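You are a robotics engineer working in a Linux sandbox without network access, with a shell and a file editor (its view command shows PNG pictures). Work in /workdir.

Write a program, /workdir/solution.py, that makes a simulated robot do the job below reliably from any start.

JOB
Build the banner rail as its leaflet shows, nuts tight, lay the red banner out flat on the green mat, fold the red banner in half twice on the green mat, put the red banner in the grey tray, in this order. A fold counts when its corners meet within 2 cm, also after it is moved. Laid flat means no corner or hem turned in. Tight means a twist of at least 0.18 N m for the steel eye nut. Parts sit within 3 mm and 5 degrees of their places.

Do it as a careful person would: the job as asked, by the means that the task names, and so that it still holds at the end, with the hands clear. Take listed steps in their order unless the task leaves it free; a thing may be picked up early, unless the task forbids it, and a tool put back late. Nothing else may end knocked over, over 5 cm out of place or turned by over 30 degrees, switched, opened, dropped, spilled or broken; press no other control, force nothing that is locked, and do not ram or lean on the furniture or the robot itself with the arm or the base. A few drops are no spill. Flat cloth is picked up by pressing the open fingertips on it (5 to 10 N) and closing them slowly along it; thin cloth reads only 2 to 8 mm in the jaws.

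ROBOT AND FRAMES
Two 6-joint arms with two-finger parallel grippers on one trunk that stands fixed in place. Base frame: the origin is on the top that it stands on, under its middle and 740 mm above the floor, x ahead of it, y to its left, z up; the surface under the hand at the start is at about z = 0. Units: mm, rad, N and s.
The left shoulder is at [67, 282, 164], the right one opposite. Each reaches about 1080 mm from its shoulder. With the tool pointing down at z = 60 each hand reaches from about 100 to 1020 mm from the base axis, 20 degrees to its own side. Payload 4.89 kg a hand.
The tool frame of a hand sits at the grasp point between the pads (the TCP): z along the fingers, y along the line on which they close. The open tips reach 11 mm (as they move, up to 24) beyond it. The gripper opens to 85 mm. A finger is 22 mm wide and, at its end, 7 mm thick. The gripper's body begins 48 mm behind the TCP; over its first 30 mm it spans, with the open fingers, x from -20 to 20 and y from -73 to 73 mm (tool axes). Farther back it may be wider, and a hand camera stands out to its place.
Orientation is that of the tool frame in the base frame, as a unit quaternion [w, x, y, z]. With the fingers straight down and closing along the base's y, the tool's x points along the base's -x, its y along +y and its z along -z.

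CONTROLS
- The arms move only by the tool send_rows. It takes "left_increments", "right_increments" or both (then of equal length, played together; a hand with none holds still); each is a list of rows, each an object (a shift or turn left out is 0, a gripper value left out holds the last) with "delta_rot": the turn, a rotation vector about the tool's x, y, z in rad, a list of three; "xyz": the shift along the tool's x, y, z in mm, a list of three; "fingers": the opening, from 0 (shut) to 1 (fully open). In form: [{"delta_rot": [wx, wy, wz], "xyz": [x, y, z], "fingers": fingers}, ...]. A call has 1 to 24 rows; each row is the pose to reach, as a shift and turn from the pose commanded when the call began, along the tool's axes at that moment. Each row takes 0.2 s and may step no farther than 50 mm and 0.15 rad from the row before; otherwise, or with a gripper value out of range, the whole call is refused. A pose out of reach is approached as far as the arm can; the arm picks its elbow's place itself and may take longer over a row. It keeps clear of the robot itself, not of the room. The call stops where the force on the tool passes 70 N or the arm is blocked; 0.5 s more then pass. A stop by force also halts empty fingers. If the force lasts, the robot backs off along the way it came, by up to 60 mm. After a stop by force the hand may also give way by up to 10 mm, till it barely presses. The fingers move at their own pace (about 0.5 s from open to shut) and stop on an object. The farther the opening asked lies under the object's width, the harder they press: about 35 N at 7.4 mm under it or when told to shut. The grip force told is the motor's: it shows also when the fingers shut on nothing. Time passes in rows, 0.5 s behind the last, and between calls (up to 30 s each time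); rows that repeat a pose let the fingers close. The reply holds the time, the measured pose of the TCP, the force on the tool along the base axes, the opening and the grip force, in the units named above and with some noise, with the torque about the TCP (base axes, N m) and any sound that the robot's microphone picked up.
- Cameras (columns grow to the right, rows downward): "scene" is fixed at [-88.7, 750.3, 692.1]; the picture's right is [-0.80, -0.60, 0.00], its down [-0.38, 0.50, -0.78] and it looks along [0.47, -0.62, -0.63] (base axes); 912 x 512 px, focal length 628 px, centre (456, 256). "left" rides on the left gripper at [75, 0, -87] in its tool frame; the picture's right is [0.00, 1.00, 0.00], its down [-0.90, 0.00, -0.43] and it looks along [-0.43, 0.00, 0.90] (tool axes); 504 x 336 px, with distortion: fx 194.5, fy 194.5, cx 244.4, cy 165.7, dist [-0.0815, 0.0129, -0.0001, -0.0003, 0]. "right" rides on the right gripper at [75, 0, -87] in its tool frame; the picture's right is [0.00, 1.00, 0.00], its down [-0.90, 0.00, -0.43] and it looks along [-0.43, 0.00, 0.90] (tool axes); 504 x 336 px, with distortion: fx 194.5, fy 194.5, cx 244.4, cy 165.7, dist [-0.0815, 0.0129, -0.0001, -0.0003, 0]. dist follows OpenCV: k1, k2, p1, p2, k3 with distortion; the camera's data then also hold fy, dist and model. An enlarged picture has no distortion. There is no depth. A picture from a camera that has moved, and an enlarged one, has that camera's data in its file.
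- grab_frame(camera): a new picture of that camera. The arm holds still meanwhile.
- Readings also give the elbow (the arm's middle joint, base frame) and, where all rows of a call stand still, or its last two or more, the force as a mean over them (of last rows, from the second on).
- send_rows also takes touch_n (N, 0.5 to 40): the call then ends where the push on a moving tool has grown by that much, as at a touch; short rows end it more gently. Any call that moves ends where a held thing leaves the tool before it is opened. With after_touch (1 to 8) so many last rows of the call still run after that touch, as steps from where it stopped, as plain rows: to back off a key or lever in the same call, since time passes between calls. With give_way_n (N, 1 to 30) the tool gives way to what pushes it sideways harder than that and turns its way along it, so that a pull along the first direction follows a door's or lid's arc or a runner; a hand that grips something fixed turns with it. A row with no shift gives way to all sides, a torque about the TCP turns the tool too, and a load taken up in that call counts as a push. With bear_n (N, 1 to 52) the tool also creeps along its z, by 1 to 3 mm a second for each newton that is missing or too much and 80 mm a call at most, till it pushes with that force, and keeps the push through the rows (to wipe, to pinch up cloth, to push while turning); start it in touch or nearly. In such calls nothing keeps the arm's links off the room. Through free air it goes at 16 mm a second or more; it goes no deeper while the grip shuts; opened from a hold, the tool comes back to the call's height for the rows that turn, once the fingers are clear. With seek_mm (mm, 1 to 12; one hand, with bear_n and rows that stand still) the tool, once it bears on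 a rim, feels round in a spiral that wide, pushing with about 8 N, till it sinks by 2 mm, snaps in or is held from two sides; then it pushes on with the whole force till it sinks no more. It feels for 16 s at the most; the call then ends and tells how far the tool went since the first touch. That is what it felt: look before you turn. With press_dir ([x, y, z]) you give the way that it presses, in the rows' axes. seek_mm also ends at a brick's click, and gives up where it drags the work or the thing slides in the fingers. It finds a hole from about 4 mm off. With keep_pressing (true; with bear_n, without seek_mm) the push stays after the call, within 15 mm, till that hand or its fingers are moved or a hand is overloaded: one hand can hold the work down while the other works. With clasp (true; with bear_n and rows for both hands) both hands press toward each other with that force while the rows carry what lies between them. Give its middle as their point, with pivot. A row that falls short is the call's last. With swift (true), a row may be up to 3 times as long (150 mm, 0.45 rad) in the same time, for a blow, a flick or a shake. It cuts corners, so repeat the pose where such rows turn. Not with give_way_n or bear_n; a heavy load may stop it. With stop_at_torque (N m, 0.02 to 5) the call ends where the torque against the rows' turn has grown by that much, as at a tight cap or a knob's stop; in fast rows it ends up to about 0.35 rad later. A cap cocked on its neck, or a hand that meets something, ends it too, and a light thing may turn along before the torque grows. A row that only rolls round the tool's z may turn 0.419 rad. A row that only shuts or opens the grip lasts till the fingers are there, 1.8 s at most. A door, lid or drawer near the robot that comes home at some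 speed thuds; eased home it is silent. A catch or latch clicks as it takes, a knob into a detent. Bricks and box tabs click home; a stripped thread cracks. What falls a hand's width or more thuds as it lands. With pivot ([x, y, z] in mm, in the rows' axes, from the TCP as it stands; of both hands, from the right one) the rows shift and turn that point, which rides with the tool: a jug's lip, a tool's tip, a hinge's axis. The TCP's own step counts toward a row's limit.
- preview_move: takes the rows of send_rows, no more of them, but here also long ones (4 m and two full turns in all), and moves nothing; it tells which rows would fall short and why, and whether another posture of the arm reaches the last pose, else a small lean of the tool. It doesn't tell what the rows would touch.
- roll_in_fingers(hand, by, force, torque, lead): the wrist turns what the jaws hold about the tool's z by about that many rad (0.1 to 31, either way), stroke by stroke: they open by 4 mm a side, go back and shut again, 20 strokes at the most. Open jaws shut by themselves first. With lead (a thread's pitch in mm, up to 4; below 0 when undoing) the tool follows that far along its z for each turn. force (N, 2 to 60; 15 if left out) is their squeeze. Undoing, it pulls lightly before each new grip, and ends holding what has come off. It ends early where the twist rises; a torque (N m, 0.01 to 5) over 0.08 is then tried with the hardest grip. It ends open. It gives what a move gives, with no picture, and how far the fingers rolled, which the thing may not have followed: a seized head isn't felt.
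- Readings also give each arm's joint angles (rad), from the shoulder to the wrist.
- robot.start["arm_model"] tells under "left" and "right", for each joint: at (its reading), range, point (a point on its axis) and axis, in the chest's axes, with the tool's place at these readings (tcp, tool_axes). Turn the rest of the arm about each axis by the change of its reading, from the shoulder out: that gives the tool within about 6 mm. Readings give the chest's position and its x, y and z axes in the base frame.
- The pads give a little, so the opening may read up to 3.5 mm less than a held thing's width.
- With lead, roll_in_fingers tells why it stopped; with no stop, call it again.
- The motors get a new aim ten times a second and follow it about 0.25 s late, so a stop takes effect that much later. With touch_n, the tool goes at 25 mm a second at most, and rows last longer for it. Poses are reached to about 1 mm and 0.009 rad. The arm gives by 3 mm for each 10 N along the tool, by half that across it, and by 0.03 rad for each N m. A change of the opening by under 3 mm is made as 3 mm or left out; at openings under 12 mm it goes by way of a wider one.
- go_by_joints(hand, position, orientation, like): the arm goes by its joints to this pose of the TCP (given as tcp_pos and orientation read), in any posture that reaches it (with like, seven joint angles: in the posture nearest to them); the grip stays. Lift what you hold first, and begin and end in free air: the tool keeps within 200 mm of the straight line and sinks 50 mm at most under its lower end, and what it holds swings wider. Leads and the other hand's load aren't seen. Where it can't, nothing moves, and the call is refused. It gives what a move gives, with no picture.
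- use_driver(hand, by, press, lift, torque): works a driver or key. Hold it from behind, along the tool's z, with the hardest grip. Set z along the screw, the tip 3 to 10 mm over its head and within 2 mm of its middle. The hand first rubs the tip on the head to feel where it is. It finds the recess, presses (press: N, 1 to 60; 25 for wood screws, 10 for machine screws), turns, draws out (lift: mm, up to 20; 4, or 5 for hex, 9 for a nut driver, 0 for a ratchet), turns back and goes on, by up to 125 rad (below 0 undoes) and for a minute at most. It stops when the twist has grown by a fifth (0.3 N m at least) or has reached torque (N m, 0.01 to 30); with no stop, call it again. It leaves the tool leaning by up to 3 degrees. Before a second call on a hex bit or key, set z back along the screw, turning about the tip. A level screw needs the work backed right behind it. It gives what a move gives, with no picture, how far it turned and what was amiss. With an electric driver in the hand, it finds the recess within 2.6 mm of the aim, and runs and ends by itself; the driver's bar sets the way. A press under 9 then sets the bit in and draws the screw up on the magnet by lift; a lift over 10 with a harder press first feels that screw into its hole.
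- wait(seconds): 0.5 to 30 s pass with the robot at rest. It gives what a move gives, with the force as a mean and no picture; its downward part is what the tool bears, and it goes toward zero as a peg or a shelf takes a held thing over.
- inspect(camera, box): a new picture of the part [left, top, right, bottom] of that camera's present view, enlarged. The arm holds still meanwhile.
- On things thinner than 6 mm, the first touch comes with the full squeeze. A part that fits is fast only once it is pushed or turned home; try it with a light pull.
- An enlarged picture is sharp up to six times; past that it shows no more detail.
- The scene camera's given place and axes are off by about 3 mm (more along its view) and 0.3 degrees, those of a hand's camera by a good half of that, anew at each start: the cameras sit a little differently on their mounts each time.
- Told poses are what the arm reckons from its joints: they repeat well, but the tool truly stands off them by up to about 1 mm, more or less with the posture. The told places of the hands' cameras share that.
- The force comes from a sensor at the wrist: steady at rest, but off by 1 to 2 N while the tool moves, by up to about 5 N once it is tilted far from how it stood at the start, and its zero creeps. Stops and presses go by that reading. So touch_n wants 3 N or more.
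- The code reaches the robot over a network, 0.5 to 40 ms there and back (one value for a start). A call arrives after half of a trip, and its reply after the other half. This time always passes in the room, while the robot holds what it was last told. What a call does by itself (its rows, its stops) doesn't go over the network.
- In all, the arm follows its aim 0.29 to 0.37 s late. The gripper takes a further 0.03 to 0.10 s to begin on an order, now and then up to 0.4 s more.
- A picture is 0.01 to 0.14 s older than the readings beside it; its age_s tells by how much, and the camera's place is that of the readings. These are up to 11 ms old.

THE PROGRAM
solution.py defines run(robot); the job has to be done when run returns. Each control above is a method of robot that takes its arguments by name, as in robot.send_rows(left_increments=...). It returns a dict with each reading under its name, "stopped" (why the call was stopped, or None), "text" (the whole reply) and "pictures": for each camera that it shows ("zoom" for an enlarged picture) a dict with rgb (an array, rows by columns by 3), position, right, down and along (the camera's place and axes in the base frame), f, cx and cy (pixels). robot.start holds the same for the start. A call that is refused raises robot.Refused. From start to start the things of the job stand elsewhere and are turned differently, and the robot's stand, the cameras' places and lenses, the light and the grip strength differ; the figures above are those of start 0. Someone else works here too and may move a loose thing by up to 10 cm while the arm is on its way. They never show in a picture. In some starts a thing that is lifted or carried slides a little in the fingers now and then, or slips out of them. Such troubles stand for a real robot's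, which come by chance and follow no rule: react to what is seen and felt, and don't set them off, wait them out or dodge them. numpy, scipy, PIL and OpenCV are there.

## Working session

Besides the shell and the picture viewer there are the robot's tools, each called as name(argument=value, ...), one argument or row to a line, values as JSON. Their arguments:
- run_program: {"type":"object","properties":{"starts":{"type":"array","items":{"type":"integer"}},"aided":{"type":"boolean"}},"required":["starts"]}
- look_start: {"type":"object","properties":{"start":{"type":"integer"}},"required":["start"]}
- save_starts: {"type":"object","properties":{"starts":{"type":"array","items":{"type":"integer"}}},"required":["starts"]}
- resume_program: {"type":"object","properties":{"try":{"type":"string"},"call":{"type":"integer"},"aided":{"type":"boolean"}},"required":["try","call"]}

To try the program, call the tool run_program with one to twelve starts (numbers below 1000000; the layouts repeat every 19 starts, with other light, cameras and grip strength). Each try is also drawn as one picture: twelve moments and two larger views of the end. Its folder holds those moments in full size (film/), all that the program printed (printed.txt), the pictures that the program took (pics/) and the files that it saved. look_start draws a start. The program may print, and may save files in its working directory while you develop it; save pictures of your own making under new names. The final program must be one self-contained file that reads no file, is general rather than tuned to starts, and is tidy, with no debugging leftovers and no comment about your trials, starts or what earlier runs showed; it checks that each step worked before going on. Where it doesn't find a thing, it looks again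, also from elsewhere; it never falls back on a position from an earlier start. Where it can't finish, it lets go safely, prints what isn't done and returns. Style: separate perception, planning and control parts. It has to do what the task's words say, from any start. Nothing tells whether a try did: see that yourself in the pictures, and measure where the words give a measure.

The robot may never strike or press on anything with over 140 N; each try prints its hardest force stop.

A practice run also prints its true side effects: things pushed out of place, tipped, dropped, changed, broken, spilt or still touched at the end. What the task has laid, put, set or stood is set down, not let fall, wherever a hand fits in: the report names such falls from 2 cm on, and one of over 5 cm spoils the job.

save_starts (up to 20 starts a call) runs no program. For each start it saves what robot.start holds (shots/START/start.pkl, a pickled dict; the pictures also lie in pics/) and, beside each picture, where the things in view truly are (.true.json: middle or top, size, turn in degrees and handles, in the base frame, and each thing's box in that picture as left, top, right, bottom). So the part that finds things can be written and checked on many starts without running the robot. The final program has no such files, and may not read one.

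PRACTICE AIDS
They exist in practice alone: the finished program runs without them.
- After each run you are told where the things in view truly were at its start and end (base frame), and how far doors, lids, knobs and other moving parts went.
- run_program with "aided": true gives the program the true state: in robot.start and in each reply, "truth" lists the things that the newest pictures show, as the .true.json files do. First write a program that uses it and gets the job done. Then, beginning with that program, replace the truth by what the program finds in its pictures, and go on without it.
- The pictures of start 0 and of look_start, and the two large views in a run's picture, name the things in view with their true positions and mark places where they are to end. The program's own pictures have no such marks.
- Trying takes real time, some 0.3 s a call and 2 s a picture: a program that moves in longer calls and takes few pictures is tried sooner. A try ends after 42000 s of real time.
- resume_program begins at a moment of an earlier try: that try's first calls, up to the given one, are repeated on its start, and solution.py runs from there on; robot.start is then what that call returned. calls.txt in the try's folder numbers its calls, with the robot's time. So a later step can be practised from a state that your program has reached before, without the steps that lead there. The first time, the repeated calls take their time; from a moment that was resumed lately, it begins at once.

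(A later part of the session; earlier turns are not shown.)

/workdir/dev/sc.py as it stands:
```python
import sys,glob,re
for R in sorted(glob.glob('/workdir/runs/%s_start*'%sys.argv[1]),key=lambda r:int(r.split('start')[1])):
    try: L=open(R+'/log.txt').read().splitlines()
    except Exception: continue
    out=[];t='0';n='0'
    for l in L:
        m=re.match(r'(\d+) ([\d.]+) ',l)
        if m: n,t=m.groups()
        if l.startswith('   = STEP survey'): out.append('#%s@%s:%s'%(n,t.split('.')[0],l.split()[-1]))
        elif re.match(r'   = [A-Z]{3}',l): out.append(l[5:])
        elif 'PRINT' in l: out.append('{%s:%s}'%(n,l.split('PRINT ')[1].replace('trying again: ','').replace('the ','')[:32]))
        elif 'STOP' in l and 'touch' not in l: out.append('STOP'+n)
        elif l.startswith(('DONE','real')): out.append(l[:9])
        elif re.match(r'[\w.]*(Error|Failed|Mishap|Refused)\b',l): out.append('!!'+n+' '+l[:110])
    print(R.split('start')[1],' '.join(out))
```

run_program(
  starts=[248,250,259,260,262,247,267,269,278,279,281,266],
  aided=true,
)

```text
start 248: the program ran to its end; ended at 172 s after 102 calls; force stops 0; side effects: none; picture: runs/056_start248/film.png
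truly, at the start (base frame, mm): black clamp strip middle [274.0, 326.0, 5.0], turned 2.0 degrees; white nylon spacer middle [480.0, 351.0, 5.0], turned 51.0 degrees; white nylon spacer middle [385.0, 391.0, 5.0], turned -67.0 degrees; steel eye nut middle [201.0, 441.0, 8.0], turned -91.0 degrees; steel eye nut middle [267.0, 393.0, 8.0], turned -107.0 degrees; red banner middle [366.0, -69.0, 24.0], its own corners [[283.0, -181.0, 4.0], [388.0, -138.0, 4.0], [530.0, -93.0, 4.0], [363.0, -4.0, 37.0]], 23% lying open; green mat top [372.0, -100.0, 3.0], turned -90.0 degrees; grey tray top [388.0, -535.0, 4.0], turned -96.0 degrees; banner rail leaflet middle [648.0, 215.0, 133.0], turned -91.0 degrees; banner rail middle [372.0, 235.0, 29.0], turned 0.0 degrees
truly, at the end (base frame, mm): black clamp strip middle [274.0, 326.0, 5.0], turned 2.0 degrees; white nylon spacer middle [480.0, 351.0, 5.0], turned 51.0 degrees; white nylon spacer middle [385.0, 391.0, 5.0], turned -67.0 degrees; steel eye nut middle [201.0, 441.0, 8.0], turned -91.0 degrees; steel eye nut middle [267.0, 393.0, 8.0], turned -107.0 degrees; red banner middle [421.0, -556.0, 10.0], its own corners [[532.0, -599.0, 21.0], [521.0, -612.0, 5.0], [525.0, -618.0, 5.0], [521.0, -623.0, 5.0]], 26% lying open; green mat top [372.0, -100.0, 3.0], turned -90.0 degrees; grey tray top [388.0, -535.0, 4.0], turned -96.0 degrees; banner rail middle [372.0, 235.0, 29.0], turned 0.0 degrees; grey tray middle [388.0, -535.0, 18.0], turned -96.0 degrees; banner rail leaflet middle [648.0, 215.0, 133.0], turned -91.0 degrees

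start 250: the program ran to its end; ended at 180 s after 102 calls; force stops 0; side effects: none; picture: runs/056_start250/film.png
truly, at the start (base frame, mm): black clamp strip middle [281.0, 273.0, 5.0], turned -8.0 degrees; white nylon spacer middle [319.0, 386.0, 5.0], turned -124.0 degrees; white nylon spacer middle [305.0, 342.0, 5.0], turned -88.0 degrees; steel eye nut middle [383.0, 407.0, 8.0], turned 104.0 degrees; steel eye nut middle [250.0, 381.0, 8.0], turned 20.0 degrees; red banner middle [312.0, -154.0, 25.0], its own corners [[256.0, -279.0, 4.0], [343.0, -218.0, 4.0], [473.0, -159.0, 4.0], [303.0, -81.0, 16.0]], 25% lying open; grey tray top [424.0, -590.0, 4.0], turned -95.0 degrees; banner rail leaflet middle [599.0, 197.0, 133.0], turned -90.0 degrees; banner rail middle [322.0, 185.0, 29.0], turned 0.0 degrees
truly, at the end (base frame, mm): black clamp strip middle [281.0, 273.0, 5.0], turned -8.0 degrees; white nylon spacer middle [319.0, 386.0, 5.0], turned -124.0 degrees; white nylon spacer middle [305.0, 342.0, 5.0], turned -88.0 degrees; steel eye nut middle [383.0, 407.0, 8.0], turned 104.0 degrees; steel eye nut middle [250.0, 381.0, 8.0], turned 20.0 degrees; red banner middle [439.0, -605.0, 16.0], its own corners [[551.0, -664.0, 8.0], [384.0, -645.0, 5.0], [544.0, -698.0, 5.0], [538.0, -691.0, 8.0]], 26% lying open; green mat top [322.0, -150.0, 3.0], turned -90.0 degrees; grey tray top [424.0, -590.0, 4.0], turned -95.0 degrees; banner rail middle [322.0, 185.0, 29.0], turned 0.0 degrees; grey tray middle [424.0, -590.0, 18.0], turned -95.0 degrees; banner rail leaflet middle [599.0, 197.0, 133.0], turned -90.0 degrees

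start 259: the program ran to its end; ended at 123 s after 75 calls; force stops 0; side effects: none; picture: runs/056_start259/film.png
truly, at the start (base frame, mm): black clamp strip middle [364.0, 271.0, 5.0], turned -1.0 degrees; white nylon spacer middle [446.0, 372.0, 5.0], turned 63.0 degrees; white nylon spacer middle [176.0, 391.0, 5.0], turned -85.0 degrees; steel eye nut middle [37.0, 172.0, 8.0], turned -7.0 degrees; steel eye nut middle [375.0, 348.0, 8.0], turned 125.0 degrees; red banner middle [367.0, -94.0, 25.0], its own corners [[288.0, -198.0, 4.0], [391.0, -157.0, 4.0], [525.0, -120.0, 6.0], [369.0, -22.0, 29.0]], 23% lying open; green mat top [372.0, -150.0, 3.0], turned -90.0 degrees; grey tray top [401.0, -581.0, 4.0], turned -84.0 degrees; banner rail leaflet middle [644.0, 150.0, 133.0], turned -90.0 degrees; banner rail middle [372.0, 185.0, 29.0], turned 0.0 degrees
truly, at the end (base frame, mm): black clamp strip middle [364.0, 271.0, 5.0], turned -1.0 degrees; white nylon spacer middle [446.0, 372.0, 5.0], turned 63.0 degrees; white nylon spacer middle [176.0, 391.0, 5.0], turned -85.0 degrees; steel eye nut middle [37.0, 172.0, 8.0], turned -7.0 degrees; steel eye nut middle [375.0, 348.0, 8.0], turned 125.0 degrees; red banner middle [392.0, -102.0, 6.0], its own corners [[525.0, 119.0, 4.0], [255.0, 84.0, 4.0], [255.0, -307.0, 8.0], [503.0, -302.0, 17.0]], 93% lying open; green mat top [372.0, -150.0, 3.0], turned -90.0 degrees; grey tray top [401.0, -581.0, 4.0], turned -84.0 degrees; banner rail middle [372.0, 185.0, 29.0], turned 0.0 degrees; banner rail leaflet middle [644.0, 150.0, 133.0], turned -90.0 degrees

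start 260: the program ran to its end; ended at 109 s after 68 calls; force stops 0; side effects: none; picture: runs/056_start260/film.png
truly, at the start (base frame, mm): black clamp strip middle [297.0, 254.0, 5.0], turned 179.0 degrees; white nylon spacer middle [365.0, 319.0, 5.0], turned 155.0 degrees; white nylon spacer middle [40.0, 226.0, 5.0], turned -77.0 degrees; steel eye nut middle [259.0, 411.0, 8.0], turned 128.0 degrees; red banner middle [314.0, -169.0, 24.0], its own corners [[216.0, -249.0, 4.0], [309.0, -219.0, 4.0], [466.0, -239.0, 4.0], [333.0, -106.0, 39.0]], 24% lying open; green mat top [322.0, -150.0, 3.0], turned -90.0 degrees; banner rail leaflet middle [594.0, 150.0, 133.0], turned -90.0 degrees; banner rail middle [322.0, 185.0, 29.0], turned 0.0 degrees
truly, at the end (base frame, mm): black clamp strip middle [297.0, 254.0, 5.0], turned 179.0 degrees; white nylon spacer middle [365.0, 319.0, 5.0], turned 155.0 degrees; white nylon spacer middle [40.0, 226.0, 5.0], turned -77.0 degrees; steel eye nut middle [259.0, 411.0, 8.0], turned 128.0 degrees; steel eye nut middle [90.0, 282.0, 8.0], turned 79.0 degrees; red banner middle [416.0, -122.0, 14.0], its own corners [[390.0, -374.0, 5.0], [296.0, -190.0, 20.0], [464.0, 81.0, 4.0], [480.0, 18.0, 14.0]], 33% lying open; green mat top [322.0, -150.0, 3.0], turned -90.0 degrees; grey tray top [319.0, -582.0, 4.0], turned -82.0 degrees; banner rail middle [322.0, 185.0, 29.0], turned 0.0 degrees; banner rail leaflet middle [594.0, 150.0, 133.0], turned -90.0 degrees

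start 262: the program ran to its end; ended at 102 s after 64 calls; force stops 0; side effects: none; picture: runs/056_start262/film.png
truly, at the start (base frame, mm): black clamp strip middle [300.0, 311.0, 5.0], turned 4.0 degrees; white nylon spacer middle [300.0, 430.0, 5.0], turned 51.0 degrees; white nylon spacer middle [260.0, 397.0, 5.0], turned -105.0 degrees; steel eye nut middle [381.0, 442.0, 8.0], turned -59.0 degrees; steel eye nut middle [477.0, 400.0, 8.0], turned 154.0 degrees; red banner middle [340.0, -57.0, 23.0], its own corners [[254.0, -171.0, 4.0], [360.0, -141.0, 4.0], [504.0, -59.0, 4.0], [342.0, 12.0, 29.0]], 24% lying open; green mat top [372.0, -100.0, 3.0], turned -90.0 degrees; grey tray top [465.0, -527.0, 4.0], turned -78.0 degrees; banner rail leaflet middle [644.0, 200.0, 133.0], turned -90.0 degrees; banner rail middle [372.0, 235.0, 29.0], turned 0.0 degrees
truly, at the end (base frame, mm): black clamp strip middle [300.0, 311.0, 5.0], turned 4.0 degrees; white nylon spacer middle [300.0, 430.0, 5.0], turned 51.0 degrees; white nylon spacer middle [260.0, 397.0, 5.0], turned -105.0 degrees; steel eye nut middle [381.0, 442.0, 8.0], turned -59.0 degrees; steel eye nut middle [477.0, 400.0, 8.0], turned 154.0 degrees; red banner middle [384.0, -53.0, 6.0], its own corners [[524.0, 140.0, 4.0], [290.0, 142.0, 4.0], [245.0, -269.0, 4.0], [518.0, -264.0, 4.0]], 93% lying open; green mat top [372.0, -100.0, 3.0], turned -90.0 degrees; grey tray top [465.0, -527.0, 4.0], turned -78.0 degrees; banner rail middle [372.0, 235.0, 29.0], turned 0.0 degrees; banner rail leaflet middle [644.0, 200.0, 133.0], turned -90.0 degrees

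start 247: the program ran to its end; ended at 110 s after 69 calls; force stops 0; side effects: none; picture: runs/056_start247/film.png
truly, at the start (base frame, mm): black clamp strip middle [348.0, 297.0, 5.0], turned 1.0 degrees; white nylon spacer middle [121.0, 293.0, 5.0], turned 81.0 degrees; white nylon spacer middle [368.0, 423.0, 5.0], turned 15.0 degrees; steel eye nut middle [274.0, 437.0, 8.0], turned 161.0 degrees; steel eye nut middle [389.0, 364.0, 8.0], turned 29.0 degrees; red banner middle [347.0, -36.0, 23.0], its own corners [[218.0, -102.0, 4.0], [331.0, -54.0, 4.0], [498.0, -105.0, 4.0], [369.0, 24.0, 39.0]], 24% lying open; green mat top [372.0, -100.0, 3.0], turned -90.0 degrees; banner rail leaflet middle [644.0, 200.0, 133.0], turned -90.0 degrees
truly, at the end (base frame, mm): black clamp strip middle [348.0, 297.0, 5.0], turned 1.0 degrees; white nylon spacer middle [121.0, 293.0, 5.0], turned 81.0 degrees; white nylon spacer middle [368.0, 423.0, 5.0], turned 15.0 degrees; steel eye nut middle [274.0, 437.0, 8.0], turned 161.0 degrees; steel eye nut middle [389.0, 364.0, 8.0], turned 29.0 degrees; red banner middle [408.0, -37.0, 4.0], its own corners [[534.0, 184.0, 8.0], [265.0, 172.0, 4.0], [277.0, -260.0, 4.0], [552.0, -245.0, 4.0]], 99% lying open; green mat top [372.0, -100.0, 3.0], turned -90.0 degrees; grey tray top [327.0, -535.0, 4.0], turned -103.0 degrees; banner rail middle [372.0, 235.0, 29.0], turned 0.0 degrees; banner rail leaflet middle [644.0, 200.0, 133.0], turned -90.0 degrees

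start 267: the program ran to its end; ended at 198 s after 114 calls; force stops 0; side effects: none; picture: runs/056_start267/film.png
truly, at the start (base frame, mm): black clamp strip middle [274.0, 326.0, 5.0], turned 2.0 degrees; white nylon spacer middle [481.0, 351.0, 5.0], turned 51.0 degrees; white nylon spacer middle [385.0, 391.0, 5.0], turned -67.0 degrees; steel eye nut middle [201.0, 441.0, 8.0], turned -91.0 degrees; steel eye nut middle [267.0, 393.0, 8.0], turned -107.0 degrees; red banner middle [366.0, -69.0, 24.0], its own corners [[283.0, -182.0, 4.0], [388.0, -138.0, 4.0], [530.0, -93.0, 4.0], [363.0, -4.0, 37.0]], 23% lying open; green mat top [372.0, -100.0, 3.0], turned -90.0 degrees; grey tray top [387.0, -535.0, 4.0], turned -96.0 degrees; banner rail leaflet middle [648.0, 215.0, 133.0], turned -91.0 degrees; banner rail middle [372.0, 235.0, 29.0], turned 0.0 degrees
truly, at the end (base frame, mm): black clamp strip middle [274.0, 326.0, 5.0], turned 2.0 degrees; white nylon spacer middle [481.0, 351.0, 5.0], turned 51.0 degrees; white nylon spacer middle [385.0, 391.0, 5.0], turned -67.0 degrees; steel eye nut middle [201.0, 441.0, 8.0], turned -91.0 degrees; steel eye nut middle [267.0, 393.0, 8.0], turned -107.0 degrees; red banner middle [418.0, -551.0, 11.0], its own corners [[519.0, -607.0, 31.0], [519.0, -609.0, 11.0], [524.0, -615.0, 12.0], [518.0, -614.0, 13.0]], 26% lying open; green mat top [372.0, -100.0, 3.0], turned -90.0 degrees; grey tray top [387.0, -535.0, 4.0], turned -96.0 degrees; banner rail middle [372.0, 235.0, 29.0], turned 0.0 degrees; grey tray middle [387.0, -535.0, 18.0], turned -96.0 degrees; banner rail leaflet middle [648.0, 215.0, 133.0], turned -91.0 degrees

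start 269: the program ran to its end; ended at 122 s after 75 calls; force stops 0; side effects: none; picture: runs/056_start269/film.png
truly, at the start (base frame, mm): black clamp strip middle [281.0, 273.0, 5.0], turned -8.0 degrees; white nylon spacer middle [319.0, 386.0, 5.0], turned -124.0 degrees; white nylon spacer middle [304.0, 342.0, 5.0], turned -88.0 degrees; steel eye nut middle [383.0, 407.0, 8.0], turned 104.0 degrees; steel eye nut middle [250.0, 381.0, 8.0], turned 20.0 degrees; red banner middle [312.0, -154.0, 25.0], its own corners [[256.0, -279.0, 4.0], [343.0, -218.0, 4.0], [473.0, -159.0, 4.0], [303.0, -81.0, 16.0]], 25% lying open; grey tray top [424.0, -589.0, 4.0], turned -95.0 degrees; banner rail leaflet middle [599.0, 197.0, 133.0], turned -90.0 degrees; banner rail middle [322.0, 185.0, 29.0], turned 0.0 degrees
truly, at the end (base frame, mm): black clamp strip middle [281.0, 273.0, 5.0], turned -8.0 degrees; white nylon spacer middle [319.0, 386.0, 5.0], turned -124.0 degrees; white nylon spacer middle [304.0, 342.0, 5.0], turned -88.0 degrees; steel eye nut middle [383.0, 407.0, 8.0], turned 104.0 degrees; steel eye nut middle [250.0, 381.0, 8.0], turned 20.0 degrees; red banner middle [343.0, -93.0, 6.0], its own corners [[208.0, -301.0, 4.0], [455.0, -288.0, 4.0], [470.0, 129.0, 4.0], [233.0, 70.0, 5.0]], 94% lying open; green mat top [322.0, -150.0, 3.0], turned -90.0 degrees; grey tray top [424.0, -589.0, 4.0], turned -95.0 degrees; banner rail middle [322.0, 185.0, 29.0], turned 0.0 degrees; banner rail leaflet middle [599.0, 197.0, 133.0], turned -90.0 degrees

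start 278: the program ran to its end; ended at 207 s after 120 calls; force stops 0; side effects: banner is still touched; picture: runs/056_start278/film.png
truly, at the start (base frame, mm): black clamp strip middle [364.0, 271.0, 5.0], turned -1.0 degrees; white nylon spacer middle [446.0, 372.0, 5.0], turned 63.0 degrees; white nylon spacer middle [176.0, 391.0, 5.0], turned -85.0 degrees; steel eye nut middle [37.0, 172.0, 8.0], turned -7.0 degrees; steel eye nut middle [375.0, 348.0, 8.0], turned 125.0 degrees; red banner middle [367.0, -94.0, 25.0], its own corners [[288.0, -198.0, 4.0], [391.0, -157.0, 4.0], [525.0, -120.0, 6.0], [369.0, -22.0, 29.0]], 23% lying open; green mat top [372.0, -150.0, 3.0], turned -90.0 degrees; grey tray top [401.0, -581.0, 4.0], turned -84.0 degrees; banner rail leaflet middle [644.0, 150.0, 133.0], turned -90.0 degrees; banner rail middle [372.0, 185.0, 29.0], turned 0.0 degrees
truly, at the end (base frame, mm): black clamp strip middle [364.0, 271.0, 5.0], turned -1.0 degrees; white nylon spacer middle [446.0, 372.0, 5.0], turned 63.0 degrees; white nylon spacer middle [176.0, 391.0, 5.0], turned -85.0 degrees; steel eye nut middle [37.0, 172.0, 8.0], turned -7.0 degrees; steel eye nut middle [375.0, 348.0, 8.0], turned 125.0 degrees; red banner middle [301.0, -75.0, 12.0], its own corners [[261.0, -86.0, 24.0], [236.0, -161.0, 10.0], [227.0, -167.0, 13.0], [221.0, -157.0, 41.0]], 24% lying open; green mat top [372.0, -150.0, 3.0], turned -90.0 degrees; grey tray top [401.0, -581.0, 4.0], turned -84.0 degrees; banner rail middle [372.0, 185.0, 29.0], turned 0.0 degrees; banner rail leaflet middle [644.0, 150.0, 133.0], turned -90.0 degrees; grey tray middle [401.0, -581.0, 18.0], turned -84.0 degrees

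start 279: the program ran to its end; ended at 112 s after 70 calls; force stops 0; side effects: none; picture: runs/056_start279/film.png
truly, at the start (base frame, mm): black clamp strip middle [297.0, 254.0, 5.0], turned 179.0 degrees; white nylon spacer middle [365.0, 319.0, 5.0], turned 155.0 degrees; white nylon spacer middle [40.0, 226.0, 5.0], turned -77.0 degrees; steel eye nut middle [259.0, 411.0, 8.0], turned 128.0 degrees; red banner middle [314.0, -169.0, 24.0], its own corners [[216.0, -249.0, 4.0], [309.0, -219.0, 4.0], [466.0, -239.0, 4.0], [333.0, -106.0, 39.0]], 24% lying open; green mat top [322.0, -150.0, 3.0], turned -90.0 degrees; banner rail leaflet middle [594.0, 150.0, 133.0], turned -90.0 degrees; banner rail middle [322.0, 185.0, 29.0], turned 0.0 degrees
truly, at the end (base frame, mm): black clamp strip middle [297.0, 254.0, 5.0], turned 179.0 degrees; white nylon spacer middle [365.0, 319.0, 5.0], turned 155.0 degrees; white nylon spacer middle [40.0, 226.0, 5.0], turned -77.0 degrees; steel eye nut middle [259.0, 411.0, 8.0], turned 128.0 degrees; steel eye nut middle [90.0, 282.0, 8.0], turned 79.0 degrees; red banner middle [328.0, -24.0, 8.0], its own corners [[484.0, -32.0, 4.0], [248.0, -157.0, 4.0], [240.0, -162.0, 6.0], [476.0, -37.0, 6.0]], 40% lying open; green mat top [322.0, -150.0, 3.0], turned -90.0 degrees; grey tray top [319.0, -582.0, 4.0], turned -82.0 degrees; banner rail middle [322.0, 185.0, 29.0], turned 0.0 degrees; banner rail leaflet middle [594.0, 150.0, 133.0], turned -90.0 degrees

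start 281: the program ran to its end; ended at 180 s after 96 calls; force stops 0; side effects: none; picture: runs/056_start281/film.png
truly, at the start (base frame, mm): black clamp strip middle [300.0, 311.0, 5.0], turned 4.0 degrees; white nylon spacer middle [300.0, 430.0, 5.0], turned 51.0 degrees; white nylon spacer middle [260.0, 397.0, 5.0], turned -105.0 degrees; steel eye nut middle [381.0, 442.0, 8.0], turned -59.0 degrees; steel eye nut middle [477.0, 400.0, 8.0], turned 154.0 degrees; red banner middle [340.0, -57.0, 23.0], its own corners [[254.0, -171.0, 4.0], [360.0, -141.0, 4.0], [504.0, -59.0, 4.0], [342.0, 12.0, 29.0]], 24% lying open; green mat top [372.0, -100.0, 3.0], turned -90.0 degrees; grey tray top [465.0, -527.0, 4.0], turned -78.0 degrees; banner rail leaflet middle [644.0, 200.0, 133.0], turned -90.0 degrees
truly, at the end (base frame, mm): black clamp strip middle [300.0, 311.0, 5.0], turned 4.0 degrees; white nylon spacer middle [300.0, 430.0, 5.0], turned 51.0 degrees; white nylon spacer middle [260.0, 397.0, 5.0], turned -105.0 degrees; steel eye nut middle [381.0, 442.0, 8.0], turned -59.0 degrees; steel eye nut middle [477.0, 400.0, 8.0], turned 154.0 degrees; red banner middle [501.0, -536.0, 8.0], its own corners [[614.0, -538.0, 17.0], [624.0, -566.0, 5.0], [622.0, -570.0, 12.0], [611.0, -573.0, 17.0]], 28% lying open; green mat top [372.0, -100.0, 3.0], turned -90.0 degrees; grey tray top [465.0, -527.0, 4.0], turned -78.0 degrees; banner rail middle [372.0, 235.0, 29.0], turned 0.0 degrees; grey tray middle [465.0, -527.0, 18.0], turned -78.0 degrees; banner rail leaflet middle [644.0, 200.0, 133.0], turned -90.0 degrees

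start 266: the program ran to its end; ended at 106 s after 74 calls; force stops 0; side effects: none; picture: runs/056_start266/film.png
truly, at the start (base frame, mm): black clamp strip middle [348.0, 297.0, 5.0], turned 1.0 degrees; white nylon spacer middle [368.0, 423.0, 5.0], turned 15.0 degrees; steel eye nut middle [274.0, 437.0, 8.0], turned 161.0 degrees; steel eye nut middle [389.0, 364.0, 8.0], turned 29.0 degrees; red banner middle [347.0, -36.0, 23.0], its own corners [[218.0, -102.0, 4.0], [331.0, -54.0, 4.0], [498.0, -105.0, 4.0], [369.0, 24.0, 39.0]], 24% lying open; green mat top [372.0, -100.0, 3.0], turned -90.0 degrees; grey tray top [327.0, -535.0, 4.0], turned -103.0 degrees; banner rail leaflet middle [644.0, 200.0, 133.0], turned -90.0 degrees
truly, at the end (base frame, mm): black clamp strip middle [348.0, 297.0, 5.0], turned 1.0 degrees; white nylon spacer middle [121.0, 293.0, 5.0], turned 81.0 degrees; white nylon spacer middle [368.0, 423.0, 5.0], turned 15.0 degrees; steel eye nut middle [274.0, 437.0, 8.0], turned 161.0 degrees; steel eye nut middle [389.0, 364.0, 8.0], turned 29.0 degrees; red banner middle [378.0, -32.0, 4.0], its own corners [[509.0, 191.0, 4.0], [234.0, 180.0, 8.0], [246.0, -255.0, 4.0], [503.0, -228.0, 4.0]], 100% lying open; green mat top [372.0, -100.0, 3.0], turned -90.0 degrees; grey tray top [327.0, -535.0, 4.0], turned -103.0 degrees; banner rail middle [372.0, 235.0, 29.0], turned 0.0 degrees; banner rail leaflet middle [644.0, 200.0, 133.0], turned -90.0 degrees
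```

```bash
cd /workdir && python dev/sc.py 056
```

```text
247 VAR0 #5@4:0.23/o0.24 COR OPP NXT0 #39@64:1.00/o0.98 WIP #50@82:1.00/o0.98 STR #57@91:1.01/o1.00 SCR #68@109:1.02/o0.99 !!68 SystemError: late real 1233
248 VAR0 #5@3:0.23/o0.23 COR OPP NXT0 #40@62:0.98/o0.98 WIP #51@79:0.99/o0.98 STR #58@88:1.01/o1.00 FLAT FOLD2 #79@131:0.27/S12 STOW WID4.0 END/S31 STOWED False !!98 SystemError: end real 2198
250 VAR0 #5@3:0.25/o0.25 COR OPP NXT0 #40@64:0.94/o0.94 WIP #51@81:0.97/o0.96 STR #58@90:1.01/o1.00 FLAT FOLD2 #79@133:0.27/S13 STOW WID3.6 END/S169 STOWED True !!98 SystemError: end real 2334
259 VAR1 #5@3:0.22/o0.23 COR OPP NXT0 #39@62:0.89/o0.88 COR OPP NXT0 #74@122:0.94/o0.93 !!74 SystemError: late real 1745
260 VAR0 #5@4:0.23/o0.24 COR OPP NXT0 #40@64:0.96/o0.96 COR OPP NONXT #67@108:0.33/o0.33 !!67 SystemError: late real 1483
262 VAR0 #5@3:0.24/o0.24 COR OPP NXT0 #39@63:0.93/o0.91 HEM+1 #52@85:0.96/o0.92 WIP #63@102:0.96/o0.93 !!63 SystemError: late real 1294
266 VAR1 #5@3:0.24/o0.24 COR OPP NXT0 #40@61:1.00/o0.97 WIP #51@78:1.00/o0.98 STR #58@86:1.03/o1.00 STR #66@97:1.03/o1.00 STR #73@106:1.03/o1.00 !!73 SystemError: late real 1135
267 VAR1 #5@3:0.23/o0.23 COR OPP NXT0 #41@65:0.98/o0.96 WIP #52@83:0.99/o0.96 STR #59@92:0.99/o0.98 STOP65 SCR #70@112:1.02/o1.00 FLAT FOLD2 #91@156:0.27/S13 STOW WID4.4 END/S21 STOWED True !!110 SystemError: end real 2424
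269 VAR1 #5@3:0.25/o0.25 COR OPP NXT0 #40@62:0.91/o0.90 COR OPP NXT0 #74@121:0.96/o0.94 !!74 SystemError: late real 1748
278 VAR0 #5@3:0.23/o0.23 COR OPP NXT0 #41@66:0.98/o0.98 HEM+1 #54@88:1.00/o0.98 WIP #65@106:1.00/o0.98 FLAT FOLD2 #86@149:0.27/S15 STOW {99:right hand did not get all four } #104@184:0.27/S35 STOW !!116 SystemError: dev time limit real 2508
279 VAR1 #5@3:0.24/o0.24 COR OPP NXT0 #41@65:1.02/o0.98 WIP #52@83:1.02/o0.98 FLAT {62:first fold is not even} #69@112:0.41/P10 !!69 SystemError: late real 1463
281 VAR1 #5@5:0.24/o0.24 COR OPP NXT0 #41@68:1.00/o1.00 WIP #52@85:1.01/o1.00 FLAT FOLD2 #73@129:0.27/S11 STOW WID6.0 END/S35 STOWED True !!92 SystemError: end real 2353
```

```bash
cd /workdir; for s in 248 250 267 278 281; do echo "== $s"; awk '/= STOW$/{f=1} f' runs/056_start$s/log.txt | grep  "C v\|LW\|WID" | cut -c1-175 | sed 's/ open .*top/ top/' | sed -n '3,14p' | uniq; done; python - <<'E'
import cv2,glob,numpy as np
ims=[]
for s in (248,250,267,278,281):
  for tag in ('arch','under','clamped'):
    fs=sorted(glob.glob('runs/056_start%d/x_*%s*'%(s,tag)))
    if not fs: ims.append(ims[0]*0); continue
    f=fs[0]
    im=cv2.imread(f)[90:280,170:420]; im=cv2.resize(np.rot90(im).copy(),None,fx=1.55,fy=1.55,interpolation=cv2.INTER_CUBIC)
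    im=np.clip((im/255.)**0.7*255,0,255).astype(np.uint8)
    cv2.putText(im,f[14:29],(4,16),0,0.5,(0,255,255),1); ims.append(im)
cv2.imwrite('view/a.png',np.hstack([np.vstack(ims[i:i+3]) for i in range(0,len(ims),3)]))
E
```

```text
== 248
   C v (243,-182,7) (243,-176,4) (237,-177,6) (237,-172,7) top 21.0
   C v (249,-188,7) (254,-181,4) (248,-183,6) (245,-178,6) top 43.0
   C v (250,-190,6) (242,-179,4) (237,-181,6) (233,-176,6) top 53.0
   = LW12.2
   C v (239,-183,16) (226,-171,4) (218,-172,8) (216,-167,8) top 53.0
   C v (236,-181,33) (245,-177,4) (226,-178,4) (221,-174,9) top 53.0
   C v (236,-181,33) (245,-178,4) (227,-178,4) (221,-173,9) top 46.0
   = WID4.0
   C v (236,-181,33) (245,-178,4) (227,-178,4) (221,-173,9) top 46.0
   C v (292,19,310) (289,-18,281) (270,4,295) (269,5,294) top 310.0
   C v (319,-591,313) (349,-595,275) (326,-610,296) (325,-614,295) top 313.0
   C v (494,-606,63) (516,-607,20) (498,-624,45) (498,-627,43) top 63.0
== 250
   C v (210,-175,8) (199,-174,4) (199,-177,6) (198,-169,8) top 37.0
   C v (199,-167,8) (189,-167,4) (188,-170,6) (187,-161,8) top 37.0
   C v (204,-167,10) (184,-164,4) (182,-167,6) (181,-157,9) top 50.0
   = LW4.8
   C v (192,-160,12) (167,-152,4) (164,-155,6) (168,-145,9) top 49.0
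   C v (194,-163,9) (164,-152,4) (166,-158,6) (173,-152,10) top 50.0
   C v (194,-164,9) (164,-153,4) (167,-159,6) (173,-152,10) top 45.0
   = WID3.6
   C v (194,-163,9) (164,-153,4) (167,-159,6) (173,-152,10) top 45.0
   C v (236,19,289) (295,25,112) (208,-2,280) (214,26,273) top 298.0
   C v (360,-660,288) (355,-607,105) (380,-686,278) (357,-682,275) top 298.0
   C v (523,-670,39) (384,-644,5) (539,-697,25) (533,-689,22) top 53.0
== 267
   C v (258,-177,10) (256,-177,4) (251,-177,6) (249,-169,6) top 21.0
   C v (265,-179,8) (265,-180,4) (261,-181,6) (257,-172,6) top 31.0
   C v (265,-178,8) (261,-178,4) (256,-180,6) (254,-171,7) top 53.0
   = LW3.2
   C v (253,-170,30) (249,-168,15) (244,-171,14) (243,-164,15) top 52.0
   C v (260,-176,28) (252,-171,10) (247,-174,18) (248,-170,20) top 52.0
   C v (260,-176,28) (252,-171,10) (247,-174,18) (248,-170,20) top 40.0
   = WID4.4
   C v (260,-176,28) (252,-171,10) (247,-174,18) (248,-170,20) top 40.0
   C v (306,17,303) (292,4,290) (289,15,300) (291,16,297) top 303.0
   C v (326,-582,304) (334,-595,287) (326,-596,299) (324,-594,297) top 304.0
   C v (495,-598,54) (498,-612,36) (494,-612,49) (492,-610,47) top 54.0
== 278
   C v (262,-178,8) (255,-174,4) (254,-178,6) (249,-171,7) top 22.0
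   C v (259,-176,8) (246,-174,4) (243,-176,6) (238,-169,7) top 37.0
   C v (264,-182,20) (246,-174,4) (243,-177,11) (238,-172,11) top 61.0
   = LW4.8
   C v (257,-89,45) (246,-174,5) (244,-176,8) (232,-102,25) top 69.0
   C v (253,-97,45) (245,-173,11) (242,-174,15) (232,-105,26) top 69.0
   C v (265,-146,31) (245,-173,11) (242,-174,15) (241,-159,35) top 41.0
   C v (265,-168,10) (236,-172,4) (235,-174,6) (230,-169,6) top 25.0
== 281
   C v (252,-178,12) (251,-175,4) (246,-177,8) (246,-170,11) top 21.0
   C v (247,-179,11) (241,-175,4) (237,-178,8) (237,-170,12) top 48.0
   C v (265,-185,17) (238,-175,4) (233,-177,8) (234,-168,15) top 83.0
   = LW3.2
   C v (247,-141,27) (236,-174,4) (229,-172,16) (231,-166,18) top 74.0
   C v (258,-154,13) (236,-175,4) (230,-173,15) (233,-162,24) top 75.0
   C v (258,-154,13) (236,-175,4) (230,-174,15) (233,-162,24) top 48.0
   = WID6.0
   C v (258,-154,13) (236,-175,4) (230,-173,16) (233,-162,24) top 48.0
   C v (297,14,273) (269,7,291) (269,19,294) (277,30,286) top 296.0
   C v (415,-592,273) (429,-615,291) (414,-617,295) (408,-614,288) top 296.0
   C v (576,-555,27) (596,-574,41) (584,-579,47) (568,-571,46) top 47.0
```

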